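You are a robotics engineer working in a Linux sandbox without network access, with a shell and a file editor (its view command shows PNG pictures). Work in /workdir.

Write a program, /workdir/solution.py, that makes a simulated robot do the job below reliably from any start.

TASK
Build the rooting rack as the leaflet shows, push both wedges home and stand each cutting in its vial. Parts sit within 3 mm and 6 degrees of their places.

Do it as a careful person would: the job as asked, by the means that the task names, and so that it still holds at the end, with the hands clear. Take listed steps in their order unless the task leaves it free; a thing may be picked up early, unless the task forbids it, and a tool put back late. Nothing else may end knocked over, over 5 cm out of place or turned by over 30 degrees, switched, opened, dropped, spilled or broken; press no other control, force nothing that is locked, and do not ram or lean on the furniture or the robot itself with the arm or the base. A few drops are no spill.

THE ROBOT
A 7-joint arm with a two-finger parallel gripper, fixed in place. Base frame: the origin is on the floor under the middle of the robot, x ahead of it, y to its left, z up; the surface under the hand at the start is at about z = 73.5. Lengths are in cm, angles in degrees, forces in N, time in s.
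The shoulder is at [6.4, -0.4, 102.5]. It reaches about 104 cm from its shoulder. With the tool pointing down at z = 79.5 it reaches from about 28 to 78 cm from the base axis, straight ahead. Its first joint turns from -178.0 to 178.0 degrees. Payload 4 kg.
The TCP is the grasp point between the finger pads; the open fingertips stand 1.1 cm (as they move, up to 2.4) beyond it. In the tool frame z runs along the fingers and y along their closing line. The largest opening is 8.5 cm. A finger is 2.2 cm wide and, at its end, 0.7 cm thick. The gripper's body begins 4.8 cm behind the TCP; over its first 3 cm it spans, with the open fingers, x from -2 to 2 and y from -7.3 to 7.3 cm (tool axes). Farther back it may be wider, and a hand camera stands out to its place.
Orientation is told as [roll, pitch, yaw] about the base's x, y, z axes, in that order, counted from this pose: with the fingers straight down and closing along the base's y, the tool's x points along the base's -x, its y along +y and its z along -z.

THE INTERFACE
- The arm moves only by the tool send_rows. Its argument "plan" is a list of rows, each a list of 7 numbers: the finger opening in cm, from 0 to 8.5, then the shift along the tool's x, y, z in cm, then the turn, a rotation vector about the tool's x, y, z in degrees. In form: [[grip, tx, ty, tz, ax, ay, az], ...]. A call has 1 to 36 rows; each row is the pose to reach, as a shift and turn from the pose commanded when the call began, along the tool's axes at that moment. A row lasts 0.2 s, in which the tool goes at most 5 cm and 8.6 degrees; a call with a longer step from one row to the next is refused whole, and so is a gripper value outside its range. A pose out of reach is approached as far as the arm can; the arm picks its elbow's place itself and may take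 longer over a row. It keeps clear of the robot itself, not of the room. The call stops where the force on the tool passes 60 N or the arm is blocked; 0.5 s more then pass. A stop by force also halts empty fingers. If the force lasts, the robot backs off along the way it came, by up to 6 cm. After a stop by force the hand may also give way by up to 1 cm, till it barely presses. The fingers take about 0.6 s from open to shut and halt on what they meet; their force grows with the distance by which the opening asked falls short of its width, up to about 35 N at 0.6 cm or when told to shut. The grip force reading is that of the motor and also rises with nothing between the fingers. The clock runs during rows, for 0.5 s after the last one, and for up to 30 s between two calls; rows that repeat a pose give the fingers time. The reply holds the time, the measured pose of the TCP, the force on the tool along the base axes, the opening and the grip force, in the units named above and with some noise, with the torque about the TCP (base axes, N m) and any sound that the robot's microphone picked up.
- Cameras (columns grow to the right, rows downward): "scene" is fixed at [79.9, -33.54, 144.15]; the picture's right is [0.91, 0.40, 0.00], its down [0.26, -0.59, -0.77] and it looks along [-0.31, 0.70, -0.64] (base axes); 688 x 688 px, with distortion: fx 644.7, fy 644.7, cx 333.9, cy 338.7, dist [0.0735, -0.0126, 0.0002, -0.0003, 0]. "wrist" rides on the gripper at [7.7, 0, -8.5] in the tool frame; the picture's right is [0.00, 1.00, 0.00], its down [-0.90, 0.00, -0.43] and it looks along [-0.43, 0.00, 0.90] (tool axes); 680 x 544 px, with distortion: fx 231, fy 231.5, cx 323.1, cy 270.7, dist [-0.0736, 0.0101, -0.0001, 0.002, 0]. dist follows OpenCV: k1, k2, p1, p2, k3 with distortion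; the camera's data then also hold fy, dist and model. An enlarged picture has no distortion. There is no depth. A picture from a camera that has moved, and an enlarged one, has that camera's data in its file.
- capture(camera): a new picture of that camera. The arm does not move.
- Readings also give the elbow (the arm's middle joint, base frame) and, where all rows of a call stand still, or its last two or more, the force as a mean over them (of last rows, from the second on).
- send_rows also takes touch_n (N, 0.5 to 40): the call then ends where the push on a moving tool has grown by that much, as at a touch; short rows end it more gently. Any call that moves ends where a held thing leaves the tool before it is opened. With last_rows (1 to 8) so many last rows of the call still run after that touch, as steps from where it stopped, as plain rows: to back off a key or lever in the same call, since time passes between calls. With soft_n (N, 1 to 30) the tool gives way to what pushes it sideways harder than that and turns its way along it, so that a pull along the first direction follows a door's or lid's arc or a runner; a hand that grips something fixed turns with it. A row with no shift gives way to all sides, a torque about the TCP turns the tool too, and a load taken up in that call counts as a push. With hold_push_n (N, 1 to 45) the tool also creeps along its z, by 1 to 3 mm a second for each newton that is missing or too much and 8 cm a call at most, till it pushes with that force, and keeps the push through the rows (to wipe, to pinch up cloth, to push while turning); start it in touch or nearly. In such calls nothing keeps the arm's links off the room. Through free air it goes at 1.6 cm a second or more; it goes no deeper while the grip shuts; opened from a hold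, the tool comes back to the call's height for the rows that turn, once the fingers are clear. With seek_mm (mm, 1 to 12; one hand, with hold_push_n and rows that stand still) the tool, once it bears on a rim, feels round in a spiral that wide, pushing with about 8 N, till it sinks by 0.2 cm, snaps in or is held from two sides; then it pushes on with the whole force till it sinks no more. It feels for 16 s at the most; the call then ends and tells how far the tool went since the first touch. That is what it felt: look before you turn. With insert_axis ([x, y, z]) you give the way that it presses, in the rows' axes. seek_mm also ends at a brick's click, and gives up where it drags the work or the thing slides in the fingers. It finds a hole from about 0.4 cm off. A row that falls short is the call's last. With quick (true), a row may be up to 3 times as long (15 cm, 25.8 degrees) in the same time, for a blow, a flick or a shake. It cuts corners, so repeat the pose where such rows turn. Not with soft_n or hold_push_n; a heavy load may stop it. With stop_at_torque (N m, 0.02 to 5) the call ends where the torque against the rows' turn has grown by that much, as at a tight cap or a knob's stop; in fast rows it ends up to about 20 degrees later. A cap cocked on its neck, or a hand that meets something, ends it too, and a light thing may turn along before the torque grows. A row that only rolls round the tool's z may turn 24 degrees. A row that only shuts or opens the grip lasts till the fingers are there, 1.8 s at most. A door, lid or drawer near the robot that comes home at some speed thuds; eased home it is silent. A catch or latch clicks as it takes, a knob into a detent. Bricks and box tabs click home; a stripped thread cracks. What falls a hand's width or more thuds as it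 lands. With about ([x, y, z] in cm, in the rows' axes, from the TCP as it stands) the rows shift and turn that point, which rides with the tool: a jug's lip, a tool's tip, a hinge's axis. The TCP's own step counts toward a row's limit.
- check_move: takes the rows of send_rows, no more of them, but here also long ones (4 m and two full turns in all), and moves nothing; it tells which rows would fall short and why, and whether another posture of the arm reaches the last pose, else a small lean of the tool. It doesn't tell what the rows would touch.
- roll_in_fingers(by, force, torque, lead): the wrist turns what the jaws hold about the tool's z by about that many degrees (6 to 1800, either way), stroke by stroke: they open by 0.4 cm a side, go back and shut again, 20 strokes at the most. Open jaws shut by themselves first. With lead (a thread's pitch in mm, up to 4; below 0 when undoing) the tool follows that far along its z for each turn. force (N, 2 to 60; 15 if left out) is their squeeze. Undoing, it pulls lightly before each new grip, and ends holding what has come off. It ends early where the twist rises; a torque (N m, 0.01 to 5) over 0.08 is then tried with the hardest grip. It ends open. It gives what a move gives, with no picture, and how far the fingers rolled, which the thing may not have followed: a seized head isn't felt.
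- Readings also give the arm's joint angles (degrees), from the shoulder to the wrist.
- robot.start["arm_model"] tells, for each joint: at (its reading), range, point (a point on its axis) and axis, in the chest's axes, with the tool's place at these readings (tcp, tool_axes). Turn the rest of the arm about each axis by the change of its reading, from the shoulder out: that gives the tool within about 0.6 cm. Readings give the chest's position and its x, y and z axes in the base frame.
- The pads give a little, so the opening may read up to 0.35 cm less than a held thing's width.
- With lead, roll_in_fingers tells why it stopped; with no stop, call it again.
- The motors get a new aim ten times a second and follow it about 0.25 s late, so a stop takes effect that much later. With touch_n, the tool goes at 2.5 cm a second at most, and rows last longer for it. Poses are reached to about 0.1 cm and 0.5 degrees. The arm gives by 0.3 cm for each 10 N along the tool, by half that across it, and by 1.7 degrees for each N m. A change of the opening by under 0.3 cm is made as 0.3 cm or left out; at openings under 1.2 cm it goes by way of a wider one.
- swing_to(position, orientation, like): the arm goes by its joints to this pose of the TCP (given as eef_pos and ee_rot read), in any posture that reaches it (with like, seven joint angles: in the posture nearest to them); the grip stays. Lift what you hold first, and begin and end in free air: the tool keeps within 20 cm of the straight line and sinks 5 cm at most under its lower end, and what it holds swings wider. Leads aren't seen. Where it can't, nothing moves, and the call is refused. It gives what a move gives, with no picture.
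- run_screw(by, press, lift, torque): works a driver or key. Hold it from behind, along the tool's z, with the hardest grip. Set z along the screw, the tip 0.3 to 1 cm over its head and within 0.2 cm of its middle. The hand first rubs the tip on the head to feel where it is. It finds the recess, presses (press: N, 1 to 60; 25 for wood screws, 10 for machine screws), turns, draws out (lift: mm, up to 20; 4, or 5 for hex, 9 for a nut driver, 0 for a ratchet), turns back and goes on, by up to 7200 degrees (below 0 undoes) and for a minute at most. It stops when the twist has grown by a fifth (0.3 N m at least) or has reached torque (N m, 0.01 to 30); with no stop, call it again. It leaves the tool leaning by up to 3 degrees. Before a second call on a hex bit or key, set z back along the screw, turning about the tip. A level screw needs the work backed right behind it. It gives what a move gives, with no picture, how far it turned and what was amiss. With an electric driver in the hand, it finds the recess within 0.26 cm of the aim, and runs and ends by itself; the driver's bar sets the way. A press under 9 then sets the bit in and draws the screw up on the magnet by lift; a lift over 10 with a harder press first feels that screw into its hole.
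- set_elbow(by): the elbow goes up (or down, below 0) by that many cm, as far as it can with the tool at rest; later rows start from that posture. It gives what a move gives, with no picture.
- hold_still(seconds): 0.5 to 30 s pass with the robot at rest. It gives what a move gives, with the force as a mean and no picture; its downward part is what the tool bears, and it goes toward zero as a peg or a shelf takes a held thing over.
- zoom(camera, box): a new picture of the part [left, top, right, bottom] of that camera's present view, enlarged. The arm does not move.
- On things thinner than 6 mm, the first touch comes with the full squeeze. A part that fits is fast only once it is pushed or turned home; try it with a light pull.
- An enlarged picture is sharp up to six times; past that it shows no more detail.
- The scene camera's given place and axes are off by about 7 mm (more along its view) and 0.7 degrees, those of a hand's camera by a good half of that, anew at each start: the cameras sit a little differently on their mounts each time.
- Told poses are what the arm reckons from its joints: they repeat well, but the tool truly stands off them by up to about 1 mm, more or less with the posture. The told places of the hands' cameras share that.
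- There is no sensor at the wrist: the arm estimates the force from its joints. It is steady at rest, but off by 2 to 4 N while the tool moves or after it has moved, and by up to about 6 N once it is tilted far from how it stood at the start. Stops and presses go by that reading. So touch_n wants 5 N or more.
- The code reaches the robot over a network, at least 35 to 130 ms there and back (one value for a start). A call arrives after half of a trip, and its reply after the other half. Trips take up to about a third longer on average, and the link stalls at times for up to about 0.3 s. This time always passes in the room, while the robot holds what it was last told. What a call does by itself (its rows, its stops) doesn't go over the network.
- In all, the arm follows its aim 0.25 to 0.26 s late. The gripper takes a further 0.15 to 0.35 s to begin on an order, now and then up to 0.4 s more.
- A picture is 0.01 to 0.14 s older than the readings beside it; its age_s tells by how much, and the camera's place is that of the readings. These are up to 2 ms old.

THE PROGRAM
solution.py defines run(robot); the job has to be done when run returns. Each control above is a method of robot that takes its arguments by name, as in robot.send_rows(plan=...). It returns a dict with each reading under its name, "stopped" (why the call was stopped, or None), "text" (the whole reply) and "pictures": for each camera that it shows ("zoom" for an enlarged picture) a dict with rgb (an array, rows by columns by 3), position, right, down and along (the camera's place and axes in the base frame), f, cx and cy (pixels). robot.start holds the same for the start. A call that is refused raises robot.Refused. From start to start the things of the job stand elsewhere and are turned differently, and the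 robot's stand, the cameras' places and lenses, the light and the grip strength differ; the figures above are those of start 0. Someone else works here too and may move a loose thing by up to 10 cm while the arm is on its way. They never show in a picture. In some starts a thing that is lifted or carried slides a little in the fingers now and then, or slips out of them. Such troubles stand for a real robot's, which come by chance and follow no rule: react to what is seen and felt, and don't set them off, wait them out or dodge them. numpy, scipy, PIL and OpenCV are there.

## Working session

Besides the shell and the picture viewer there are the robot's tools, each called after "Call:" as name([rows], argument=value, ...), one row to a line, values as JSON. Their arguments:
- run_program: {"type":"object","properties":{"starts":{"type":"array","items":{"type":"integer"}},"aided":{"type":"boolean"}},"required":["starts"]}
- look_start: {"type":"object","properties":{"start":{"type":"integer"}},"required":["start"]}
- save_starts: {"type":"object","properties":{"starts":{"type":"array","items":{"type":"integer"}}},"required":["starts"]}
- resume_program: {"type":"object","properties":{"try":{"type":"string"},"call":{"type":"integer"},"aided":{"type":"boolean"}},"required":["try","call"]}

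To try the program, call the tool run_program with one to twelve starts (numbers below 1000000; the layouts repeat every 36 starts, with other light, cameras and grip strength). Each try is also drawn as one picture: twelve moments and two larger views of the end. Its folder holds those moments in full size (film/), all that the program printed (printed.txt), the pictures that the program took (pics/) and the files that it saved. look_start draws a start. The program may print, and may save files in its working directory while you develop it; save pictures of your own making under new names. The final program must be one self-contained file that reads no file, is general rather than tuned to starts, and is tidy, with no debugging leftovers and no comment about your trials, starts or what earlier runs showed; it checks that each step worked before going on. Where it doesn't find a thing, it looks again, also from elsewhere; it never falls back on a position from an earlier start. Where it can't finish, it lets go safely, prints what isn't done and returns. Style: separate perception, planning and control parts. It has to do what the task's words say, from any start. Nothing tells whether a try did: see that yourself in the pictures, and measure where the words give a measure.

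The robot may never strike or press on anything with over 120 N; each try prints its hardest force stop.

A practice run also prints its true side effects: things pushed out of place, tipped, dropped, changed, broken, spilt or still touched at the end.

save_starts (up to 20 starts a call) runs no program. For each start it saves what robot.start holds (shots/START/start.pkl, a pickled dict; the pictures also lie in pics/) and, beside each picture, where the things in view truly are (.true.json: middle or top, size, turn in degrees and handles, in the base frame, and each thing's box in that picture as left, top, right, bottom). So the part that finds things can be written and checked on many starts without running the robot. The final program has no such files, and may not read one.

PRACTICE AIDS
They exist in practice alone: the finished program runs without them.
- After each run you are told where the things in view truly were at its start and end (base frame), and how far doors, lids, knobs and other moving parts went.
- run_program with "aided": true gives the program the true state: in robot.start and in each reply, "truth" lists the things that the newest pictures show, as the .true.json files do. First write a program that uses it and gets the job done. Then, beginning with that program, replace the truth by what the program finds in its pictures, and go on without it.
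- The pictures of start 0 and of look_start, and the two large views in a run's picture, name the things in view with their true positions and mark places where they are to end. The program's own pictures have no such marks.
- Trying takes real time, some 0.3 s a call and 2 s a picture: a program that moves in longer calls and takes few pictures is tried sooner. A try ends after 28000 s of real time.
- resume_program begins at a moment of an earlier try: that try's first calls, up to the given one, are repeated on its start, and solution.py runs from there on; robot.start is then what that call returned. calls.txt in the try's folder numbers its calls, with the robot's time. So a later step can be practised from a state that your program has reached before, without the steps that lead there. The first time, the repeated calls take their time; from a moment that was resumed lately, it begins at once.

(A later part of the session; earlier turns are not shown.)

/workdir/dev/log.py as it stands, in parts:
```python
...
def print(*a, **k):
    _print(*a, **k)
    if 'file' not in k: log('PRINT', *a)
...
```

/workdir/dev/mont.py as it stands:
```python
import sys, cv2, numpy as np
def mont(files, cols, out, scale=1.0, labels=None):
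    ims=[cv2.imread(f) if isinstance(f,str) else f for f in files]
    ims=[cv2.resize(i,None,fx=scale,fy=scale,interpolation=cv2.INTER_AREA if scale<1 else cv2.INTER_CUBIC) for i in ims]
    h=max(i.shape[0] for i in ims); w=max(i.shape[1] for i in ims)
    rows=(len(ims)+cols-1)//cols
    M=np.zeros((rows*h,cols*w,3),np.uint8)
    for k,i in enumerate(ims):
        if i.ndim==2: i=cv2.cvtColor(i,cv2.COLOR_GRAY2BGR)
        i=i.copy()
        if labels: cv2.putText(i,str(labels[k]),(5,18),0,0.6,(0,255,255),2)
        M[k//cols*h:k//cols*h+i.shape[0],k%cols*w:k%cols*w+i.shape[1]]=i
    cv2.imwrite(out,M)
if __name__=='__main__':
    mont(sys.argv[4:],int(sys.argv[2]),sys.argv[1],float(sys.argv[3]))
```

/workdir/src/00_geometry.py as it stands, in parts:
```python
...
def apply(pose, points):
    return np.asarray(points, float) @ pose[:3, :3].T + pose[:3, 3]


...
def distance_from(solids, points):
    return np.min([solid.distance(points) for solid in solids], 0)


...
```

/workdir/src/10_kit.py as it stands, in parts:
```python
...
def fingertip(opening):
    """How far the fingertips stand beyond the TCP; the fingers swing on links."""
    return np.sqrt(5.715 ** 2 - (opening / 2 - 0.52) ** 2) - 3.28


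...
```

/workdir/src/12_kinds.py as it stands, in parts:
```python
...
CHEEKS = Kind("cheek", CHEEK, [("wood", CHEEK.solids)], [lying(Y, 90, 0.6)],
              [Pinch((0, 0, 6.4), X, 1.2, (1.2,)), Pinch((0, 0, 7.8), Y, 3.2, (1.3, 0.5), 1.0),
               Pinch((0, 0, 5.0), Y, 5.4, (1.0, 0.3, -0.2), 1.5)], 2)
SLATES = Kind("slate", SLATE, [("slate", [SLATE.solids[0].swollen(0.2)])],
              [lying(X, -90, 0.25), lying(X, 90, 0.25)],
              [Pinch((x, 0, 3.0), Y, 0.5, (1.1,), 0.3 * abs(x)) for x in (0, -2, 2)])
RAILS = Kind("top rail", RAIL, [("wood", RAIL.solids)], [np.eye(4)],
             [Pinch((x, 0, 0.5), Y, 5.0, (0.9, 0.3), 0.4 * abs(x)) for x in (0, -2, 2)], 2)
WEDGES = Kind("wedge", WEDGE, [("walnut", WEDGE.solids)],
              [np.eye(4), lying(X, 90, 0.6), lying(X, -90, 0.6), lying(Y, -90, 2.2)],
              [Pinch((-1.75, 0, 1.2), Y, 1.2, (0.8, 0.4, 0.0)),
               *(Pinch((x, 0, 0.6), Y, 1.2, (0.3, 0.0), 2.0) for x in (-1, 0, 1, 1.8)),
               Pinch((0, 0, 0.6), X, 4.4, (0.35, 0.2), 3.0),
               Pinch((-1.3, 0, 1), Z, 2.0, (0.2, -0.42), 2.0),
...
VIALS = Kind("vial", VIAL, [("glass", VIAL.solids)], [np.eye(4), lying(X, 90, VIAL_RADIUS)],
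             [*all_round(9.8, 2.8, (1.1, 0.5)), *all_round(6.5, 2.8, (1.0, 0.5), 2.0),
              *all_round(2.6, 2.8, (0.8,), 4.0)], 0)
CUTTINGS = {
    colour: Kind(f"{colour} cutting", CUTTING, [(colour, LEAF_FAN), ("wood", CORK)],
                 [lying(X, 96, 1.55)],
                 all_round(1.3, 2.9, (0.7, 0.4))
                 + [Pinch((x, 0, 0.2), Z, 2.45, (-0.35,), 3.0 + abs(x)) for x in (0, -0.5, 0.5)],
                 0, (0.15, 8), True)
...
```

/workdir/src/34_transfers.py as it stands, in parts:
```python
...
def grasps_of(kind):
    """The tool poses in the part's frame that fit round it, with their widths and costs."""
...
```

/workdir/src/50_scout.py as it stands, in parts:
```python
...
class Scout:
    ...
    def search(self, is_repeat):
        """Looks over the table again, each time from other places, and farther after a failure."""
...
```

```bash
cd /workdir && grep -n "PLAN\|PRINT" runs/054_start474/log.txt | cut -c1-200 | head -40; dev/lg 054_start474 255 312
```

```text
26:#25 PLAN left cheek ('cheek', array([-22.5 ,   1.5 ,   1.36]), '>', array([-13.8,   0. ,   2. ]), True, np.float64(1.2), 0, 0, np.float64(0.0))
78:#60 PLAN right cheek ('cheek', array([22.5 ,  1.5 ,  1.36]), '>', array([13.8,  0. ,  2. ]), True, np.float64(1.2), 0, 0, np.float64(0.1))
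129:#95 PLAN slate ('slate', array([-33.5,   2.5,   0.4]), '>', array([ 0. , -3.5,  0.8]), True, np.float64(0.5), 0, 0, np.float64(0.8))
150:#113 PRINT slate: the slate has slid in the fingers
186:#137 PLAN top rail ('top rail', array([  0. , -17.5,   1.2]), '>', array([0., 0., 8.]), True, np.float64(5.0), 20, 20, np.float64(1.1))
205:#149 PRINT top rail: it slipped out of the fingers
233:#171 PLAN top rail ('top rail', array([  0.03, -17.4 ,   1.21]), '>', array([0., 0., 8.]), True, np.float64(5.0), 20, 20, np.float64(1.1))
287:#213 PLAN left wedge ('wedge', array([-35.72,   9.92,  -0.3 ]), '>', array([-39.19, -19.87,   0.6 ]), False, np.float64(4.4), 0, 0, np.float64(3.8))
312:#235 PLAN left wedge ('wedge', array([-39.19, -19.87,   0.6 ]), '>', array([-40.  , -11.36,   2.2 ]), False, np.float64(2.0), 40, 50, np.float64(7.4))
340:#259 PLAN left wedge ('wedge', array([-40.  , -11.36,   2.2 ]), '>', array([-40.  , -19.48,   0.  ]), False, np.float64(1.2), 70, 20, np.float64(11.9))
356:#270 PRINT left wedge: the wedge was not gripped
381:#290 PLAN left wedge ('wedge', array([-40.01, -11.37,   2.23]), '>', array([-39.48, -12.  ,   0.  ]), False, np.float64(1.2), 70, 20, np.float64(10.2))
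401:#305 PRINT left wedge: it slipped out of the fingers
428:#327 PLAN left wedge ('wedge', array([ -5.95, -23.4 ,   0.6 ]), '>', array([-40.64, -20.  ,   2.2 ]), False, np.float64(2.0), 40, 50, np.float64(9.5))
444:#338 PRINT left wedge: the wedge was not gripped
470:#359 PLAN left wedge ('wedge', array([ -6.03, -23.11,   0.84]), '>', array([-39.87, -11.19,   0.6 ]), False, np.float64(4.4), 18, 0, np.float64(4.0))
482:#366 PRINT left wedge: the wedge is not where it was
507:#386 PLAN left wedge ('wedge', array([ -6.29, -23.09,   0.83]), '>', array([-39.87, -11.19,   0.6 ]), False, np.float64(4.4), 20, 0, np.float64(4.1))
519:#393 PRINT left wedge: the wedge lies otherwise than it seemed
522:#394 PLAN left wedge ('wedge', array([ -4.06, -23.04,   0.83]), '>', array([-39.87, -11.19,   0.6 ]), False, np.float64(4.4), 20, 0, np.float64(4.0))
534:#401 PRINT left wedge: the wedge lies otherwise than it seemed
537:#402 PLAN left wedge ('wedge', array([ -2.32, -22.94,   0.83]), '>', array([-39.87, -11.19,   0.6 ]), False, np.float64(4.4), 20, 0, np.float64(4.0))
549:#409 PRINT left wedge: the wedge lies otherwise than it seemed
552:#410 PLAN left wedge ('wedge', array([ -0.87, -23.01,   0.83]), '>', array([-39.87, -11.19,   0.6 ]), False, np.float64(4.4), 20, 0, np.float64(4.1))
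564:#417 PRINT left wedge: the wedge is not where it was
589:#437 PLAN left wedge ('wedge', array([ -0.52, -22.91,   0.99]), '>', array([-39.71, -12.77,   0.6 ]), False, np.float64(4.4), 30, 0, np.float64(6.3))
596:#442 PRINT left wedge: the wedge is not where it was
621:#462 PLAN left wedge ('wedge', array([  0.13, -23.05,   1.36]), '>', array([-39.71, -12.77,   0.6 ]), False, np.float64(4.4), 31, 0, np.float64(6.8))
628:#467 PRINT left wedge: the wedge lies otherwise than it seemed
631:#468 PLAN left wedge ('wedge', array([ -1.01, -23.94,   1.36]), '>', array([-39.71, -12.77,   0.6 ]), False, np.float64(4.4), 31, 0, np.float64(6.0))
645:#477 PRINT left wedge: the wedge is not where it was
670:#497 PLAN left wedge ('wedge', array([ -1.08, -22.95,   1.26]), '>', array([-39.71, -12.77,   0.6 ]), False, np.float64(4.4), 34, 0, np.float64(6.1))
677:#502 PRINT left wedge: the wedge lies otherwise than it seemed
680:#503 PLAN left wedge ('wedge', array([ -1.95, -23.86,   1.26]), '>', array([-39.71, -12.77,   0.6 ]), False, np.float64(4.4), 34, 0, np.float64(6.0))
695:#513 PRINT left wedge: the wedge was not gripped
721:#534 PLAN left wedge ('wedge', array([ -2.59, -23.01,   1.03]), '>', array([-39.87, -11.19,   0.6 ]), False, np.float64(4.4), 26, 10, np.float64(6.5))
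734:#542 PRINT left wedge: the wedge lies otherwise than it seemed
737:#543 PLAN left wedge ('wedge', array([ -1.41, -22.38,   1.03]), '>', array([-39.71, -12.77,   0.6 ]), False, np.float64(4.4), 36, 0, np.float64(6.2))
744:#548 PRINT left wedge: the wedge lies otherwise than it seemed
747:#549 PLAN left wedge ('wedge', array([ -1.96, -23.82,   1.03]), '>', array([-39.87, -11.19,   0.6 ]), False, np.float64(4.4), 26, 10, np.float64(6.5))
#255 send_ n6 {'touch_n': 8.0} t408 [-37.9 -12.39 4.68] F [ 0.5 -0.9 -0.4] g 1.99 33.8 
#256 send_ n10 {'touch_n': 6} t411 [-37.87 -12.37 2.78] F [ 0.5 -1.5 1.6] g 1.99 33.0 
#257 send_ n2 t412 [-37.87 -12.37 2.78] F [ 0.3 -1.6 0.1] g 3.19 0.1 
#258 send_ n4 t414 [-35.56 -12.33 4.66] F [ 0.2 -1.1 -1.5] g 3.19 0.1 
#259 send_ n4 t415 [-35.63 -12.35 14.79] F [ 0.1 -1. -2. ] g 3.19 0.0 
#259 PLAN left wedge ('wedge', ([-40. , -11.36, 2.2 ]), '>', ([-40. , -19.48, 0. ]), False, (1.2), 70, 20, (11.9))
#260 send_ n2 t434 [-35.62 -12.35 14.79] F [ 0.1 -1. -1.8] g 2.4 0.1 
#261 swing n0 t438 [-45.81 -3.69 32.04] F [-0.9 -1.6 -0.5] g 2.4 0.1 
#262 swing n0 t443 [-40. -14.27 19.07] F [-1.1 1.1 1.5] g 2.4 0.1 
#264 fit confirm WEDGE [263, 264] [ 0. 0. -0. -0. 0. -2.08] s0.75 at [-39.96 -11.36 2.2 ]
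#264 fit confirm WEDGE [263, 264] [ 0. 0.01 -0. 0. 0. -1.47] s0.74 at [-39.97 -11.36 2.2 ]
#264 fit confirm WEDGE [263, 264] [ 0. 0. -0. 0. 0. -2.14] s0.75 at [-39.96 -11.36 2.2 ]
#265 send_ n6 {'touch_n': 8.0} t449 [-40.1 -14.25 7.33] F [-0.2 0.9 3.9] g 2.4 0.0 
#267 fit confirm WEDGE [266, 267] [ 0.26 0.02 0. -0. 0. 1.43] s0.65 at [-39.97 -11.62 2.2 ]
#267 fit confirm WEDGE [266, 267] [ 0.01 0.01 0. -0. 0. 1.13] s0.61 at [-39.97 -11.37 2.2 ]
#267 fit confirm WEDGE [266, 267] [ 0.28 0.02 0. -0. 0. 1.34] s0.65 at [-39.97 -11.64 2.2 ]
#268 send_ n2 {'touch_n': 8.0} t451 [-39.96 -14.53 4.82] F [-0.4 -0.6 2.7] g 2.4 0.0 
#269 send_ n2 t452 [-39.94 -14.54 4.81] F [-0.3 -0.6 2.7] g 0.2 0.2 
#270 send_ n2 t454 [-39.95 -14.54 4.81] F [-0.4 -0.6 2.6] g 2.4 0.1 
#270 PRINT left wedge: the wedge was not gripped
#271 send_ n5 t456 [-39.93 -14.56 19.08] F [-0.1 -0.4 2.7] g 2.4 0.0 
#272 send_ n2 t457 [-39.98 -14.53 19.05] F [-0.3 0. 2.6] g 8.52 0.1 
#273 swing n0 t463 [ 20.25 -14.01 24.02] F [-0.2 0.1 -1.3] g 8.52 0.2 
#275 swing n0 t466 [ -7.77 -13.99 24.99] F [2.3 0.4 0.6] g 8.52 0.2 
#277 swing n0 t469 [-38.83 -12.01 24.01] F [1.6 0.6 0.5] g 8.52 0.0 
#279 swing n0 t474 [-29.79 -10.97 23.98] F [0.5 1.3 1.2] g 8.52 0.1 
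#281 swing n0 t478 [ 0.22 -11.03 23.98] F [-0.5 1.1 0.5] g 8.52 0.0 
#283 swing n0 t481 [ 31.24 -11. 21.95] F [-0.3 0.1 -0.5] g 8.52 0.0 
#285 swing n0 t486 [ 38.17 -11.96 21.96] F [ 1.4 -0.8 1.1] g 8.52 0.1 
#287 send_ n12 t490 [ 8.18 -13.97 25.01] F [ 2. -1.1 0.4] g 8.52 0.0 
#289 swing n0 t493 [-21.84 -12.02 23.98] F [ 0.9 -0.2 -0.2] g 8.52 0.0 
#290 found wedge (([-39.99, -11.37, 2.2 ]), ([-0.03, -1. , 0. ])) 0.73
#290 fit near WEDGE [274, 276, 278, 280] [ 0.03 0.04 -0.25 0.96 -0.1 -0.48] s0.81 at [-40.01 -11.37 2.23]
#290 PLAN left wedge ('wedge', ([-40.01, -11.37, 2.23]), '>', ([-39.48, -12. , 0. ]), False, (1.2), 70, 20, (10.2))
#291 send_ n2 t520 [-21.79 -11.99 23.98] F [ 1. -0. -0.1] g 2.35 0.0 
#292 swing n0 t529 [-40. -14.29 19.07] F [-1.6 1.6 1.5] g 2.35 0.1 
#293 send_ n3 t530 [-39.96 -14.25 15.1 ] F [-0.5 0.6 3.3] g 2.35 0.0 
#295 fit confirm WEDGE [294, 295] [ 0.01 -0.03 -0. -0. -0. -0.46] s0.80 at [-40.03 -11.38 2.23]
#295 fit confirm WEDGE [294, 295] [ 0.01 -0.03 -0. -0. -0. -0.4 ] s0.80 at [-40.03 -11.38 2.23]
#295 fit confirm WEDGE [294, 295] [ 0.01 -0.03 -0. -0. -0. -0.46] s0.80 at [-40.03 -11.38 2.23]
#296 send_ n4 {'touch_n': 8.0} t534 [-39.98 -14.26 7.35] F [-0.7 0.1 2.2] g 2.35 0.1 
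#298 fit confirm WEDGE [297, 298] [-0.02 0.03 -0. -0. -0. -0.1 ] s0.80 at [-40. -11.36 2.23]
#298 fit confirm WEDGE [297, 298] [-0.02 0.03 -0. -0. -0. -0.09] s0.80 at [-40. -11.36 2.23]
#298 fit confirm WEDGE [297, 298] [-0.02 0.03 -0. -0. -0. -0.1 ] s0.80 at [-40. -11.36 2.23]
#299 send_ n2 {'touch_n': 8.0} t536 [-39.93 -14.25 4.85] F [-1.6 -0.8 3.4] g 2.35 0.1 
#300 send_ n2 t538 [-39.93 -14.25 4.88] F [-1.7 -0.8 3.9] g 1.2 33.6 
#301 send_ n3 t539 [-39.96 -14.29 6.42] F [-1.7 0. 0.9] g 1.2 33.9 
#302 send_ n4 t540 [-39.89 -14.26 17.37] F [-1.1 1. 0.8] g 1.2 34.1 
#303 send_ n4 t542 [-39.89 -14.2 24.35] F [-1.7 -0.6 0. ] g 1.2 33.9 
#303 REFUSED swing_to it found no way there; nothing moved
#304 swing n0 t548 [-53.44 -8.55 18.38] F [-1.1 -0.8 0.7] g 1.2 34.1 
#304 REFUSED swing_to it found no way there; nothing moved
#305 swing n0 t550 [-53.18 -8.61 17.7 ] F [-0.1 -0.6 0.2] g 0.12 0.1 the held thing left the tool; the commanded pose is now the measured o heard: thud
#305 PRINT left wedge: it slipped out of the fingers
#306 send_ n2 t551 [-53.2 -8.66 17.7 ] F [-0.5 -1.1 0.1] g 2.44 0.0 heard: thud
#307 send_ n3 t553 [-51.6 -10.04 19.79] F [-0.8 0.3 0.2] g 2.44 0.0 
#308 send_ n1 t553 [-51.59 -10.08 19.82] F [-0.5 0.1 0.3] g 2.44 0.0 
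#309 send_ n2 t555 [-51.58 -10.08 19.8 ] F [-0.4 0.1 0.4] g 8.47 0.0 
#310 swing n0 t560 [-20.01 -6.65 22.03] F [0.6 0.6 0.3] g 8.47 0.1 
#312 swing n0 t563 [ 9.94 -8.73 22.94] F [-0.7 -0.3 1.2] g 8.47 0.1 
```

```bash
cd /workdir && cat src/30_kinematics.py; sed -n 1,110p src/10_kit.py
```

```text
# ==================================================================================================
# Planning: the arm's postures and paths
# ==================================================================================================

class Kinematics:
    """The arm's joints in the board frame. Every method works on many postures at once."""

    MARGIN = np.array([10, 8, 10, 6, 12, 6, 12])

    def __init__(self, model, chest):
        self.at, limits = np.array(model["at"]), np.array(model["range"])
        self.low, self.high = limits[:, 0] + self.MARGIN, limits[:, 1] - self.MARGIN
        self.low[3] = 14  # short of a straight elbow, where the arm loses its way
        self.points, self.axes = apply(chest, model["point"]), unit(model["axis"]) @ chest[:3, :3].T
        tool_axes = Rotation.from_matrix(np.transpose(model["tool_axes"])).as_matrix()
        self.tool = chest @ rigid(tool_axes, model["tcp"])
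        self.shoulder, self.ahead = self.points[1], bearing(chest[:3, 0])

    def forward(self, q):
        """The tool's poses, and a point on each joint's axis with that axis."""
        poses, points, axes = np.tile(np.eye(4), (len(q), 1, 1)), [], []
        for point, axis, angle in zip(self.points, self.axes, np.radians(q - self.at).T):
            points.append(poses[:, :3, :3] @ point + poses[:, :3, 3])
            axes.append(poses[:, :3, :3] @ axis)
            joint = np.tile(np.eye(4), (len(q), 1, 1))
            joint[:, :3, :3] = Rotation.from_rotvec(angle[:, None] * axis).as_matrix()
            joint[:, :3, 3] = point - joint[:, :3, :3] @ point
            poses = poses @ joint
        return poses @ self.tool, np.stack(points, 1), np.stack(axes, 1)

    @staticmethod
    def joint_step(rates, error):
        damped = rates.transpose(0, 2, 1) @ rates + np.eye(6)
        return np.degrees(rates @ np.linalg.solve(damped, error[..., None]))[..., 0]

    def follow(self, goals, q, steps=12, limited=True, tolerance=0.1):
        """The postures near q, with the same elbow swivel, that come nearest to the goals."""
        q, lever = np.array(q, float), 20.0
        for _ in range(steps):
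            poses, points, axes = self.forward(q)
            spin = Rotation.from_matrix(goals[:, :3, :3] @ poses[:, :3, :3].transpose(0, 2, 1))
            error = np.hstack([goals[:, :3, 3] - poses[:, :3, 3], lever * spin.as_rotvec()])
            rates = np.dstack([np.cross(axes, poses[:, None, :3, 3] - points), lever * axes])
            rates[:, 2] = 0
            step = self.joint_step(rates, error)
            stuck = ((q <= self.low) & (step < 0)) | ((q >= self.high) & (step > 0))
            if limited and stuck.any():
                step = self.joint_step(rates * ~stuck[..., None], error)
            q += step * np.minimum(1, 35 / (np.abs(step).max(1, keepdims=True) + 1e-9))
            q = np.clip(q, self.low, self.high) if limited else wrapped(q)
        return q, norm(error, axis=1) < tolerance

    def solve(self, goals):
        """Elbow-up postures for the goals, with the elbow swivelled least, and which are valid."""
        wrists = goals[:, :3, 3] - 31 * goals[:, :3, 2] - self.shoulder
        seeds = np.tile([0.0, 30, 0, 85, 0, 60, 0], (len(goals), 1))
        seeds[:, 0] = wrapped(bearing(wrists.T) - self.ahead)
        seeds[:, 6] = wrapped(bearing(goals[:, :3, 0].T) - bearing(wrists.T))
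        plain, reached = self.follow(goals, seeds, 22, limited=False)
        best, costs = plain.copy(), np.full(len(goals), np.inf)
        for swivel, flip in itertools.product((0, -40, 40), (False, True)):
            todo = np.flatnonzero(reached & (costs > 0.5))
            if not len(todo):
                break
            q = plain[todo] + (0, 0, swivel, 0, 0, 0, 0)
            if flip:
                q = wrapped(q * (1, 1, 1, 1, 1, -1, 1) + (0, 0, 0, 0, 180, 0, 180))
            q, valid = self.follow(goals[todo], q, 12 if swivel else 3, limited=False)
            cost = np.where(valid & self.allowed(q), self.strain(q), np.inf)
            better = cost < costs[todo]
            best[todo[better]], costs[todo[better]] = q[better], cost[better]
        return best, np.isfinite(costs)

    def allowed(self, q):
        in_front = (np.abs(q[:, 0]) < 118) & (q[:, 1] > -35)  # the robot's own body is behind
        return ((q >= self.low) & (q <= self.high)).all(1) & in_front

    def strain(self, q):
        """Grows as joints near their limits, the wrist straightens, or the elbow swivels."""
        room = np.c_[np.minimum(q - self.low, self.high - q), np.abs(q[:, 5]) + 5]
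        return (np.maximum(0, 1 - room / 25) ** 2).sum(1) + np.abs(q[:, 2]) / 100


# ==================================================================================================
# The kit and the hand
# ==================================================================================================

BOARD_HEIGHT = 74.4                    # over the floor, roughly; it is measured at the start
BOARD_X, BOARD_Y, TABLE_Z = (-44, 44), (-23.5, 9), -0.9
BASE_TOP, RAIL_SEAT, RAIL_TOP, SOCKET_FLOOR = 2.0, 8.0, 9.0, 0.8
MORTISE_X, SOCKETS_X, SLOT_Y = 13.8, (-9.6, -3.2, 3.2, 9.6), -3.5
VIAL_RADIUS, VIAL_LENGTH = 1.4, 11.0
RINGS = list(itertools.product((-31.0, -23.5), (-7.5, -16.0)))
TUBES = list(itertools.product((23.5, 32.0), (-7.5, -16.0)))
CHEEK_RESTS = (shift(-22.5, 1.5, 1.36), shift(22.5, 1.5, 1.36))
SLATE_REST, RAIL_REST = shift(-33.5, 2.5, 0.4), shift(0, -17.5, 1.2)


def pierced_top(half_width, z):
    """The top edges that the base and the rail share: outline, mortises and round holes."""
    return np.vstack([rectangle(span(17), span(half_width), z, 2.0)]
                     + [rectangle((x - 0.64, x + 0.64), span(1.64), z) for x in span(MORTISE_X)]
                     + [circle(1.46, z, x, count=10) for x in SOCKETS_X])


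def mirrored(half_profile):
    return [(0, y, z) for y, z in half_profile] + [(0, -y, z) for y, z in half_profile[::-1]]


BASE = Shape(np.vstack([pierced_top(4.5, BASE_TOP),
                        rectangle(span(4.54), (SLOT_Y - 0.29, SLOT_Y + 0.29), BASE_TOP)]),
             [box(span(17), span(4.5), (0, BASE_TOP))])
FIXTURES = Shape(
    np.vstack([circle(r, 1.2, x, y, 8) for x, y in RINGS for r in (1.48, 2.0)]
              + [circle(r, 5.4, x, y, 8) for x, y in TUBES for r in (1.1, 1.7)]),
    [post(2.0, (0, 1.2), x, y) for x, y in RINGS] + [post(1.7, (0, 5.4), x, y) for x, y in TUBES]
    + [box((x - 1.7, x + 1.7), (-1.3, 4.3), (0, 1.2)) for x in span(22.5)]
    + [box((-39.05, -27.95), (1.3, 3.7), (0, 1.2))]
    + [box((x - 0.5, x + 0.5), (-20.7, -14.3), (0, 1.2)) for x in span(6.4)])

# Origins: a cheek's amid its lower shoulders, a cutting's under its collar, the others' underneath.
CHEEK = Shape(
    np.vstack([prism(mirrored([(2.67, 0.03), (2.67, 5.97)]), 0.57 * X, 0.9),
               prism(mirrored([(1.6, -1), (1.6, 0)]), 0.6 * X, 0.6),
               prism(mirrored([(1.6, 6), (1.6, 8.6)]), 0.6 * X, 0.6),
               prism(mirrored([(0.64, 7), (0.64, 7.86)]), 0.6 * X, 0.6),
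               rectangle(span(0.45), span(1.45), 8.75, 0.6)]),
    [box(span(0.6), span(2.7), (0, 6)), box(span(0.6), span(1.6), (-1.15, 8.75))],
    opaque=[box(span(0.58), span(2.68), (0.02, 5.98)), box(span(0.6), span(1.6), (-1, 8.6))])
SLATE = Shape(block(span(4.5), 0.25, (0, 4), 0.9), [box(span(4.5), span(0.25), (0, 4))])
RAIL = Shape(np.vstack([pierced_top(2.5, 1.0), rectangle(span(17), span(2.5), 0.0, 2.0)]),
             [box(span(17), span(2.5), (0, 1))])
WEDGE_HEAD = box((-2.2, -0.4), span(0.6), (0, 2))
WEDGE = Shape(
    np.vstack([block((-2.18, -0.42), 0.58, (0.02, 1.98)), block((-0.4, 2.0), 0.6, (0, 0.8)),
               outline(np.array(mirrored([(0.4, 0.2), (0.4, 0.6)])) + 2.2 * X, 0.6)]),
    [WEDGE_HEAD, box(span(2.2), span(0.6), (0, 0.8))],
    opaque=[WEDGE_HEAD.swollen(-0.02), box((-0.5, 2.0), span(0.6), (0, 0.8)),
            box((1.9, 2.2), span(0.4), (0.2, 0.6))])
VIAL = Shape(
    np.vstack([circle(r, z)
               for r, z in ((1.4, 11), (1.2, 11), (1.08, 10.89), (1.08, 0.4), (1.4, 0.2))]),
    [post(VIAL_RADIUS, (0, VIAL_LENGTH))], [(1.4, 0.2, 11), (1.08, 0.4, 10.89)], [])
VIAL_ENDS = Shape(np.vstack([VIAL.edges, circle(1.2, 0)]), VIAL.solids, [], [])
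END_FOR_END = shift(VIAL_LENGTH * Z) @ turn(Y, 180)
CORK = [post(1.45, (0, 1.3)), post(1.35, (1.2, 1.4)), post(1.05, (-0.9, 0))]
STEM = post(0.2, (-5, 5.2))
LEAF_FAN = [box(span(2.2), span(0.7), (3.2, 6.0)), box(span(1.2), span(0.7), (6.0, 7.9))]
CUTTING = Shape(
    np.vstack([circle(r, z) for r, z in ((1.35, 1.4), (1.45, 1.3), (1.45, 0), (0.93, -1))]),
    [*CORK, STEM, *LEAF_FAN],
    [(1.45, 0, 1.3), (1.05, -0.88, 0), (0.2, -4.8, -1), (0.2, 1.4, 3.0)], [*CORK, STEM])
LEAFLET = Shape(rectangle(span(21), (0, 29.7), 0.0, 2.5), [box(span(21), (-0.5, 29.7), (-0.8, 0))])
LEAFLET_LEAN = shift(0, 0, -0.3) @ turn(X, 60)

PAD_LENGTH = 3.75
FINGERS_DOWN = np.diag([-1.0, 1.0, -1.0])   # the tool's axes at zero roll, pitch and yaw


def fingertip(opening):
    """How far the fingertips stand beyond the TCP; the fingers swing on links."""
    return np.sqrt(5.715 ** 2 - (opening / 2 - 0.52) ** 2) - 3.28


def link(a, b, half_width, half_thickness):
    a, b = np.array(a, float), np.array(b, float)
    return Solid(frame((a + b) / 2, b - a, X), (half_width, half_thickness, norm(b - a) / 2 + 0.5))


@lru_cache(maxsize=None)
def hand_solids(opening):
    """The hand in the tool frame, pads first."""
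    tip, half = fingertip(opening), opening / 2
    crank = np.interp(opening, (0, 4, 8.5), (5.7, 6.3, 6.3)), -6.3 - 0.29 * opening
    finger = [box(span(1.1), (half, half + 0.7), (tip - PAD_LENGTH, tip)),
              box(span(0.75), (half + 0.7, half + 1.35), (tip - 4.2, tip - 0.65)),
              box(span(1.4), (half + 0.15, half + 2.5), (tip - 5.6, tip - 3.9)),
              link((0, half + 2.5, tip - 5), (0, *crank), 1.7, 0.65),
              link((0, half + 0.75, tip - 4.6), (0, 1.27, -7.9), 1.95, 0.6),
              link((0, 3.5, -8.6), (0, *crank), 0.6, 0.8)]
    return [part.moved(turn(Z, side)) for part in finger for side in (0, 180)] + [
        box(span(1.5), span(2.6), (-7, -4.8)), box(span(1.5), span(4.2), (-10.2, -6.8)),
        post(3.8, (-24, -10.1)), box((-5.7, -3.4), span(1.4), (-12.5, -8.2)),
        box((3.5, 8), span(4.8), (-17.7, -13.9)), box((3.5, 7), span(0.7), (-13.3, -10.2)),
        box((6.2, 9.9), span(1.4), (-11.7, -8.1))]


@lru_cache(maxsize=None)
def hand_skin(opening):
    return np.vstack([solid.skin(0.6 if k < 4 else 1.5)
                      for k, solid in enumerate(hand_solids(opening))])
```

```bash
cd /workdir && cat > dev/t_stray.py <<'E'
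import re,glob,sys
import numpy as np
n=0
for f in sorted(glob.glob('runs/05[1-9]*/log.txt')):
    out=[];spots=[];ref=0
    for l in open(f):
        m=re.search(r' t\d+ \[([^\]]*)\] F .* g ([\d.]+) ([\d.]+)',l)
        if m:
            p=np.array(m.group(1).split(),float); w,g=float(m.group(2)),float(m.group(3))
            if w>0.15 and g>0.8 and (abs(p[0])>44 or p[1]<-22) : out.append((l.split()[0],*p.round().astype(int).tolist()))
        if 'PLAN' in l and 'False' in l:
            a=re.findall(r'array\(\[([^\]]*)\]',l); k=re.search(r"\('([a-z ]+)'",l).group(1)
            spots.append((k[:3],*np.array(a[1].split(','),float)[:2].round().astype(int).tolist()))
        ref+= 'REFUSED' in l
    if out or spots or ref: print(f.split('/')[1],'stray',out[:5],'spots',spots[:5],'ref',ref)
E
python3 dev/t_stray.py; grep -h -B1 "slipped out" runs/*/log.txt | grep -v PRINT | grep -v '^--' | cut -c1-110 | awk '{$1="";print}' | tail -40
```

```text
051_start13 stray [] spots [('via', -40, -20), ('pur', 40, -13), ('yel', 40, -13)] ref 0
051_start14 stray [('#486', -8, -24, 3), ('#487', -8, -24, 5)] spots [('pur', 40, -13), ('yel', 36, 3)] ref 0
051_start15 stray [] spots [('gre', 38, 3)] ref 0
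051_start16 stray [('#622', 23, -22, 3), ('#623', 23, -22, 4)] spots [('pur', 12, -15), ('gre', 36, -1), ('red', 10, -11)] ref 0
051_start17 stray [] spots [('pur', 13, -20), ('red', 13, -20), ('yel', 13, -20)] ref 0
051_start18 stray [('#448', -38, -22, 11), ('#449', -38, -23, 13), ('#450', -38, -23, 24), ('#513', 29, -23, 3), ('#514', 29, -23, 4)] spots [('via', -40, -10), ('via', 38, -20), ('gre', 14, -15), ('red', -14, -15)] ref 0
051_start19 stray [] spots [('wed', 15, -20)] ref 0
051_start21 stray [('#599', -14, -26, 23)] spots [('via', -40, -20), ('via', -21, -21), ('pur', -40, -13), ('red', -40, -13)] ref 4
051_start22 stray [('#371', 15, -23, 3), ('#401', 14, -24, 3), ('#402', 14, -24, 4), ('#403', 14, -24, 15)] spots [('via', 36, -12), ('via', 36, -12), ('wed', -16, -19), ('wed', -15, -20), ('wed', -18, -19)] ref 0
051_start8 stray [] spots [('via', 38, -20), ('wed', 14, -20), ('gre', -40, -13), ('yel', 13, -20)] ref 4
053_start0 stray [('#628', 38, -22, 3), ('#629', 38, -22, 5), ('#630', 38, -22, 16)] spots [('via', -40, -18), ('via', -21, -21), ('red', -19, -20)] ref 0
053_start1 stray [] spots [('wed', 14, -18), ('via', -31, -1), ('pur', -38, -5), ('gre', -34, -3), ('yel', -38, -5)] ref 0
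053_start15 stray [] spots [('gre', 38, 3), ('via', 20, -16), ('yel', 15, -16)] ref 2
053_start19 stray [] spots [('gre', 19, -20), ('red', -19, -20), ('yel', 19, -20)] ref 2
053_start23 stray [('#350', -32, -23, 11), ('#351', -32, -23, 13), ('#352', -32, -23, 24)] spots [('pur', -40, -13), ('yel', 36, 3)] ref 2
053_start24 stray [('#398', -45, -12, 25)] spots [('via', -35, -11), ('gre', -39, -16), ('red', 36, -1), ('yel', 40, -13), ('pur', 13, -20)] ref 3
053_start25 stray [('#661', -2, -26, 23)] spots [('via', -40, -10), ('wed', 0, -19), ('pur', -38, -5), ('yel', 18, -19)] ref 0
053_start9 stray [] spots [('gre', 11, -12), ('wed', -39, -4), ('via', -9, -11), ('pur', -38, -5), ('red', 36, 3)] ref 0
054_start110 stray [('#673', 34, -23, 3), ('#675', 34, -23, 17)] spots [] ref 0
054_start147 stray [('#645', -4, -24, 24)] spots [('pur', -37, -6), ('gre', -19, -20), ('yel', -14, -15)] ref 0
054_start184 stray [] spots [('wed', 12, -14), ('gre', -38, -5), ('red', 36, 3)] ref 0
054_start221 stray [('#349', -20, -23, 11), ('#350', -20, -23, 13), ('#351', -20, -23, 24), ('#562', 23, -22, 3), ('#563', 23, -22, 5)] spots [('gre', 11, -12), ('red', -12, -15), ('yel', -12, -15)] ref 0
054_start24 stray [('#388', -45, -12, 25), ('#509', -46, 7, 34)] spots [('via', -35, -11), ('pur', -37, -6), ('gre', 13, -20), ('red', 36, -1), ('yel', 18, -19)] ref 11
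054_start259 stray [] spots [('pur', -40, -13), ('red', -18, -19), ('yel', 13, -20)] ref 3
054_start298 stray [('#227', 9, -23, 3), ('#228', 9, -23, 5), ('#229', 9, -23, 16)] spots [('gre', 13, -20), ('red', 16, -19), ('yel', -14, -15)] ref 0
054_start335 stray [('#181', 37, -24, 3), ('#182', 37, -24, 4), ('#183', 37, -24, 15)] spots [('wed', 12, -19), ('pur', -37, -6), ('gre', -37, -6), ('red', -40, -13), ('yel', -40, -13)] ref 6
054_start372 stray [] spots [('via', -38, -20), ('via', -20, -20), ('gre', -12, -15), ('red', -19, -20)] ref 0
054_start416 stray [] spots [('pur', -40, -13), ('gre', -40, -13), ('yel', -40, -13)] ref 0
054_start453 stray [('#525', -14, -26, 23)] spots [('via', -40, -20), ('via', -21, -21), ('pur', -40, -13), ('red', -40, -13)] ref 7
054_start474 stray [('#304', -53, -9, 18)] spots [('wed', -39, -20), ('wed', -40, -11), ('wed', -40, -19), ('wed', -39, -12), ('wed', -41, -20)] ref 3
 send_ n4 t642 [-39.72 10.62 12.44] F [-1.1 -3.6 1.3] g 1.76 0.1 stopped in row 4: the held thing le
 send_ n3 t822 [-15.7 -19.91 12.59] F [-0.5 -2.3 -0.4] g 2.76 1.5
 send_ n4 t920 [29.67 2. 4.2 ] F [-0.6 -1.2 0.6] g 2.4 0.0 stopped in row 4: the held thing left t
 send_ n4 t1086 [29.78 0.26 4.58] F [-0.1 -0.8 -0.1] g 2.44 1.0
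 send_ n10 {'touch_n': 6} t1173 [-17.75 -19.99 3.33] F [-1.2 -1.2 0.1] g 2.44 1.0
 send_ n4 t1838 [-0.75 -8.55 4.66] F [ 0.1 0. -1.6] g 2.4 1.1
 send_ n3 t1904 [-0.7 -8.16 4.78] F [-0.1 -0.8 -0.8] g 2.4 0.1
 swing n0 t1350 [ 3.57 1.59 26.18] F [ 1.1 -1.2 -0.4] g 2.44 1.5
 send_ n4 t592 [ 25.22 -22.84 15.79] F [-1.3 0.2 -1.5] g 2.45 1.3
 send_ n4 t823 [40.01 -5.82 4.64] F [3.8 1.3 1.9] g 2.39 0.0 stopped in row 4: the held thing left the
 send_ n3 t976 [37.43 -3.58 4.62] F [-0.4 1.9 0.7] g 2.39 0.0 stopped in row 3: the held thing left
 swing n0 t1060 [-35.58 -3.99 16.1 ] F [-1.4 0.3 0.1] g 2.31 0.1 the held thing left the tool; the
 send_ n4 t1130 [-38.55 -1.89 4.86] F [-1.6 0.8 -0.8] g 2.47 1.4
 send_ n3 t1285 [ 14.04 -11.97 4.53] F [-0.6 0.7 -1.4] g 2.37 0.1
 send_ n27 {'touch_n': 6} t1374 [-2.15 -1.19 14.33] F [-1.2 1.3 -1.7] g 2.44 2.4 stopped in row 26: the
 send_ n27 {'touch_n': 6} t1406 [10.38 -1.43 18.57] F [ 0. -2.5 5.8] g 2.6 1.9 stopped in row 6: the h
 send_ n4 t492 [-39.65 10.63 13.14] F [ 0.1 -1.8 0.7] g 1.8 0.1 stopped in row 4: the held thing lef
 send_ n4 t785 [-37.96 -14.15 15.6 ] F [ 0.3 -0.8 2.8] g 2.76 0.3
 send_ n4 t84 [-22.52 1.4 20.66] F [0.8 0.2 0.7] g 0.13 0.0 stopped in row 4: the held thing left th
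 send_ n3 t186 [-33.59 2.5 6.31] F [-0.1 0.2 -0.6] g 0.56 0.0
 send_ n4 t197 [ 0.02 -17.46 13.99] F [-0.5 0.2 0.3] g 4.03 0.0 stopped in row 4: the held thing le
 send_ n4 t574 [-35.48 -19.37 22.21] F [ 0.1 0.1 -0.5] g 1.79 0.1 stopped in row 4: the held thing le
 send_ n4 t1498 [29.95 0.08 22.43] F [0.3 0.4 0. ] g 1.84 0.1 stopped in row 4: the held thing left th
 send_ n4 t434 [-40.39 -3.9 22.73] F [-0.9 -1.9 0.6] g 1.8 0.1 stopped in row 4: the held thing lef
 send_ n3 t201 [-35.72 2.53 6.25] F [-0.6 -0.4 -0.6] g 0.52 0.0
 send_ n4 t654 [-38.14 -14.3 22.1 ] F [-0.8 0.3 -0.2] g 1.8 0.0 stopped in row 4: the held thing lef
 send_ n4 t426 [-21.35 7.46 23.44] F [ 0.1 -1.7 0.4] g 1.8 0.0 stopped in row 4: the held thing lef
 send_ n4 t211 [ -0.48 -17.48 14.87] F [ 1.8 -0.1 0.8] g 4.04 0.0 stopped in row 4: the held thing le
 swing n0 t550 [-53.18 -8.61 17.7 ] F [-0.1 -0.6 0.2] g 0.12 0.1 the held thing left the tool; the c
```

```bash
cd /workdir && cat > dev/t_x.py <<'E'
from common import *
for kind in [CHEEKS,SLATES,RAILS,WEDGES,VIALS,CUTTINGS['red']]:
    G,W,C=grasps_of(kind)
    A=[]
    for g,w in zip(G,W):
        t=fingertip(w); pad=np.array([(x,0,z) for x in np.arange(-1.05,1.1,0.1) for z in np.arange(t-0.05,t-3,-0.1)])
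        A.append((distance_from(kind.shape.solids,apply(g,pad))<0).sum()*0.01)
    A=np.array(A)
    for w,c in sorted(set(zip(W,C))):
        m=(W==w)&(C==c); print(kind.name,w,round(c,1),m.sum(),np.percentile(A[m],[0,10,50,90,100]).round(2))
E
dev/py dev/t_x.py; grep -h PLAN runs/05*/log.txt | grep "('wedge" | sed 's/np.float64//g' | awk -F"'>'," '{print $2}' | sed 's/array([^)]*)//' | awk '{print $2,$3,$4,$5}' | sort | uniq -c | sort -rn | head -40; sed -n 1,228p src/00_geometry.py | grep -n "^def \|^class \|    def "
```

```text
cheek 1.2 0.0 54 [6.28 6.3  6.35 6.6  6.6 ]
cheek 3.2 1.0 46 [2.48 2.48 2.66 2.8  2.84]
cheek 3.2 1.5 50 [1.75 1.78 2.07 2.31 2.38]
cheek 5.4 1.5 58 [2.64 2.68 3.16 3.66 3.72]
cheek 5.4 2.0 62 [1.98 2.   2.28 3.45 3.66]
cheek 5.4 2.5 62 [0.88 0.9  1.35 3.14 3.65]
slate 0.5 0.0 72 [4.62 4.76 6.29 6.38 6.38]
slate 0.5 0.6 116 [4.62 4.7  6.1  6.38 6.38]
top rail 5.0 0.0 40 [2.2  2.24 2.4  2.62 2.82]
top rail 5.0 0.5 40 [1.76 1.78 1.81 1.92 2.1 ]
top rail 5.0 0.8 80 [2.2  2.24 2.4  2.62 2.82]
top rail 5.0 1.3 80 [1.76 1.78 1.81 1.92 2.1 ]
wedge 1.2 0.0 72 [2.37 2.4  2.78 4.08 4.13]
wedge 1.2 0.5 72 [1.56 1.56 2.18 4.25 4.36]
wedge 1.2 1.0 72 [0.71 0.8  1.54 3.78 4.08]
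wedge 1.2 2.0 288 [0.5  0.85 1.96 3.21 4.04]
wedge 1.2 2.5 288 [0.16 0.44 1.42 2.94 4.25]
wedge 2.0 2.0 144 [0.96 1.03 1.39 1.69 1.73]
wedge 2.0 2.5 144 [0.31 0.32 0.49 1.12 1.2 ]
wedge 4.4 3.0 72 [0.67 0.68 0.78 0.96 0.97]
wedge 4.4 3.5 72 [0.48 0.49 0.64 0.9  0.96]
vial 2.8 0.0 696 [5.06 5.11 5.38 5.85 6.  ]
vial 2.8 0.5 744 [3.74 3.84 4.16 5.48 5.86]
vial 2.8 2.0 648 [5.28 5.33 5.7  6.45 6.6 ]
vial 2.8 2.5 768 [4.18 4.23 5.08 6.56 6.6 ]
vial 2.8 4.0 744 [4.84 4.89 5.59 6.37 6.6 ]
red cutting 2.45 3.0 12 [2.08 2.08 2.08 2.08 2.08]
red cutting 2.45 3.5 16 [1.62 1.62 1.7  1.79 1.79]
red cutting 2.9 0.0 604 [2.49 2.58 3.8  5.1  5.25]
red cutting 2.9 0.5 630 [2.03 2.17 3.36 5.11 5.25]
     59 True, (1.2), 0, 0,
     16 True, (1.2), 10, 10,
      6 False, (4.4), 0, 0,
      5 False, (2.0), 40, 50,
      4 True, (1.2), 20, 20,
      4 False, (4.4), 36, 0,
      4 False, (4.4), 26, 10,
      4 False, (4.4), 20, 0,
      3 False, (1.2), 70, 20,
      2 True, (1.2), 30, 30,
      2 True, (1.2), 1, 0,
      2 False, (4.4), 34, 0,
      2 False, (4.4), 31, 0,
      2 False, (4.4), 10, 10,
      1 True, (1.2), 2, 0,
      1 False, (4.4), 30, 0,
      1 False, (4.4), 18, 0,
      1 False, (2.0), 5, 0,
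      1 False, (1.2), 6, 10,
      1 False, (1.2), 10, 10,
      1 False, (1.2), 1, 0,
      1 False, (1.2), 0, 0,
27:def unit(v):
32:def rigid(rotation=np.eye(3), position=(0, 0, 0)):
38:def shift(*position):
42:def turn(axis, angle):
46:def twist(step):
51:def untwist(pose):
55:def frame(position, z, x):
62:def apply(pose, points):
66:def heading(angle):
70:def bearing(v):
74:def wrapped(angle):
78:def angle_between(a, b):
82:def gap(a, b):
88:class Solid:
91:    def __init__(self, pose, half, is_round=False):
94:    def moved(self, pose):
97:    def swollen(self, by):
101:    def inverse(self):
104:    def distance(self, points):
113:    def hides(self, eye, points):
131:    def skin(self, spacing):
144:def heading_fan(count):
148:def moved(solids, pose):
152:def distance_from(solids, points):
156:def box(x, y, z):
162:def post(radius, z, x=0.0, y=0.0):
166:def span(half):
173:def line(a, b, length=1.2):
180:def circle(radius, z, x=0.0, y=0.0, count=12):
184:def outline(corners, length=1.2):
188:def rectangle(x, y, z, length=1.2):
193:def prism(corners, half_depth, length=1.2):
200:def block(x, half_y, z, length=0.6):
207:class Shape:
214:    def __post_init__(self):
218:    def pieces(self, eye):
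```

```bash
cd /workdir && cp -r src src_054 && (dev/py dev/t_plan2.py $(seq 0 25) > /tmp/plan_before.txt 2>&1 &) ; sed -n 100,112p src/00_geometry.py; sed -n 150,156p src/00_geometry.py; cat dev/py dev/t_plan.py dev/common.py | head -80; grep -h " found wedge" runs/05[0-4]*/log.txt | awk '{print $NF}' | sort -n | uniq -c | tr '\n' ' '; echo; grep -h " found vial" runs/05[0-4]*/log.txt | awk '{print $NF}' | sort -n | uniq -c | head -12| tr '\n' ' '; echo;  grep -h " found [a-z]* cutting" runs/05[0-4]*/log.txt | awk '{print $NF}' | sort -n | uniq -c | head -12| tr '\n' ' '
```

```text
    @cached_property
    def inverse(self):
        return inv(self.pose)

    def distance(self, points):
        """Signed distance of points from the surface."""
        q = np.abs(apply(self.inverse, points))
        if self.is_round:
            out = np.stack([np.hypot(q[..., 0], q[..., 1]), q[..., 2]], -1) - self.half[1:]
        else:
            out = q - self.half
        return norm(np.maximum(out, 0), axis=-1) + np.minimum(out.max(-1), 0)



def distance_from(solids, points):
    return np.min([solid.distance(points) for solid in solids], 0)


def box(x, y, z):
#!/bin/bash
cd /workdir; PYTHONPATH=/workdir/dev:$PYTHONPATH exec python3 "$@"
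from common import *
import json, tab
NAMES={'purple':'trade','green':'pothos','red':'coleus','yellow':'philo'}
def scene(s):
    st=pickle.load(open(f'shots/{s}/start.pkl','rb')); T=tab.things(s); b=tab.base(T)
    r=R(); r.start=st; arm=Arm(r); arm.set_board(shift(*b['centre'][:2],74.4)@turn(Z,b['yaw']))
    bench=Bench(); lx=-3
    for t in T:
        c=apply(inv(arm.board),t['centre']); yaw=t['yaw']-b['yaw']
        for p in bench.parts:
            if p.pose is None and NAMES.get(p.kind.name.split()[0],p.kind.name) in t['name']:
                p.pose=shift(c)@turn(Z,yaw)@turn(X,t['tilt'])@shift(0,0,-{'wedge':1,'vial':5.5}.get(p.kind.name,1.55))
                if p.kind is VIALS and t['tilt']>45: lx=max(lx,c[0]+28)
                break
    bench.leaflet=shift(lx,14,0)@LEAFLET_LEAN
    return arm,bench
def tilt(T): return round(angle_between(T[:3,2],-Z))
if __name__=='__main__':
  for s in map(int,sys.argv[1:]):
    arm,bench=scene(s); P=Planner(arm,bench); out=[]; t0=time.time()
    for seat in rack_seats(list(CUTTINGS)):
        for k in range(5):
            m=P.next_move(seat)
            if isinstance(m,Nudge): out.append(f'<nudge {m.part.kind.name[:3]} {m.stroke.round(1)}>'); m.part.pose=m.goal; continue
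            final=m and m.seat
            if m is None: out.append(f'**{seat.name} FAIL**'); break
            d=f'{tilt(m.part.pose@m.grasp)}/{tilt(m.goal@m.grasp)}:{m.cost:.1f}'
            out.append(f'{seat.name.split()[-1][:2]}{d}' if final else f'[{m.part.kind.name[:3]}>{m.goal[0,3]:.0f},{m.goal[1,3]:.0f} {d}]')
            m.part.pose=m.goal if final else shift(-max(0,apply(m.goal,m.part.kind.shape.skin)[:,2].min())*Z)@m.goal
            if final: m.part.fitted=True; break
    print(s,' '.join(out),round(time.time()-t0),flush=True)
import sys, pickle, time, glob, numpy as np, cv2
sys.path.insert(0,'/workdir'); sys.path.insert(0,'/workdir/dev')
from solution import *
from mont import mont
np.set_printoptions(suppress=True,linewidth=170,precision=2)
class R: pass
def load(path,cal=True):
    d=pickle.load(open(path,'rb')); r=R(); r.start=d['start']; arm=Arm(r); arm.set_board(d['board'])
    cam=lambda p: rigid(Rotation.from_matrix(np.c_[p['right'],p['down'],p['along']]).as_matrix(),p['position'])
    mount=inv(told_tool(r.start))@cam(r.start['pictures']['wrist'])
    views=[arm.view(p,'wrist') for p,_ in d['pics']]
    for v in views: v.told=(v.told[0],v.told[0]@inv(mount)); arm.locate(v)
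    if cal:
        board,sup=fit_pose(views,LANDMARKS,np.eye(4),(1.2,1.2,0.4,0,0,1.2))
        arm.set_board(arm.board@board); [arm.locate(v) for v in views]
        b,m,sup=calibrate(views)
        arm.set_board(arm.board@b); arm.mount_errors['wrist']=m; [arm.locate(v) for v in views]
        d['sup']=sup
    return d,arm,views
def bgr(v): return cv2.cvtColor(np.clip(v.rgb,0,255).astype(np.uint8),cv2.COLOR_RGB2BGR)
def truths(d,arm):
    out=[]; by=untwist(arm.board)[5]
    for t in d['truth']:
        p=apply(inv(arm.board),t['centre'])
        if not any(n==t['name'] and norm(p-q)<0.5 for n,q,_,_ in out): out.append((t['name'],p,(t['yaw']-by+180)%360-180,t['tilt']))
    return out
SURVEYS=['runs/008_start0/survey.pkl']+sorted(glob.glob('runs/009_*/survey.pkl'),key=lambda s:int(s.split('start')[1].split('/')[0]))
def overlay(v,shape,pose,hiders=(),size=400,green=False,pad=1.3,others=()):
    uv=v.project(apply(pose,shape.skin)); lo,hi=np.clip(uv.min(0),0,v.size),np.clip(uv.max(0),0,v.size); c=(lo+hi)/2; h=max((hi-lo).max()/2*pad,10); k=size/(2*h)
    M=np.array([[k,0,size/2-k*c[0]],[0,k,size/2-k*c[1]]])
    src=bgr(v) if not green else cv2.cvtColor(np.clip(128+greenness(v.rgb)*500,0,255).astype(np.uint8),cv2.COLOR_GRAY2BGR)
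    im=cv2.warpAffine(src,M,(size,size),flags=cv2.INTER_CUBIC)
    for sh,po,col in ((shape,pose,(0,0,255)),*[(a,b,(255,255,0)) for a,b in others]):
        for pc in visible_pieces(v,sh,po,hiders):
            for q in (v.project(apply(po,pc[::3]))@M[:,:2].T+M[:,2]):
                if 0<=q[0]<size-1 and 0<=q[1]<size-1: im[int(round(q[1])),int(round(q[0]))]=col; im[int(round(q[1]))+(q[1]<size-2),int(round(q[0]))]=col
    return im
import solution as SOL, os
def load_fits(run):
    F=pickle.load(open(f'runs/{run}/fits.pkl','rb')); cache={}
    files=sorted((f for f in os.listdir(f'runs/{run}/pics') if f.endswith('.png') and not f.startswith('000')),key=lambda f:int(f.split('_')[0]))
    names={c:[f] for c,f in zip(pickle.load(open(f'runs/{run}/piccalls.pkl','rb')),files)}; names[0]=['000_scene.png','000_wrist.png']
    def view(d,off=0):
        v=View.__new__(View); v.__dict__.update(d); c=d['call']-off
        fn=[n for n in names[c] if c or v.name in n][0]
        v.rgb=np.float32(cv2.imread(f'runs/{run}/pics/{fn}')[...,::-1])
        return v
      1 0.23       1 0.26       3 0.27       3 0.28       2 0.29       1 0.3       1 0.45       2 0.47       1 0.49       1 0.5       1 0.51       2 0.62       5 0.63       4 0.64       3 0.65       1 0.66       1 0.67       5 0.68       7 0.69       2 0.7       6 0.71       7 0.72      10 0.73      13 0.74       5 0.75       1 0.76       5 0.77       4 0.78       5 0.79 
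      1 0.3       1 0.31       4 0.32       1 0.33       2 0.34       2 0.35       6 0.36       7 0.37       8 0.38      14 0.39      15 0.4      14 0.41 
      1 0.17       3 0.18       1 0.19       1 0.2       3 0.21       2 0.22       1 0.23       1 0.24       2 0.25       1 0.28       1 0.47       1 0.49 
```

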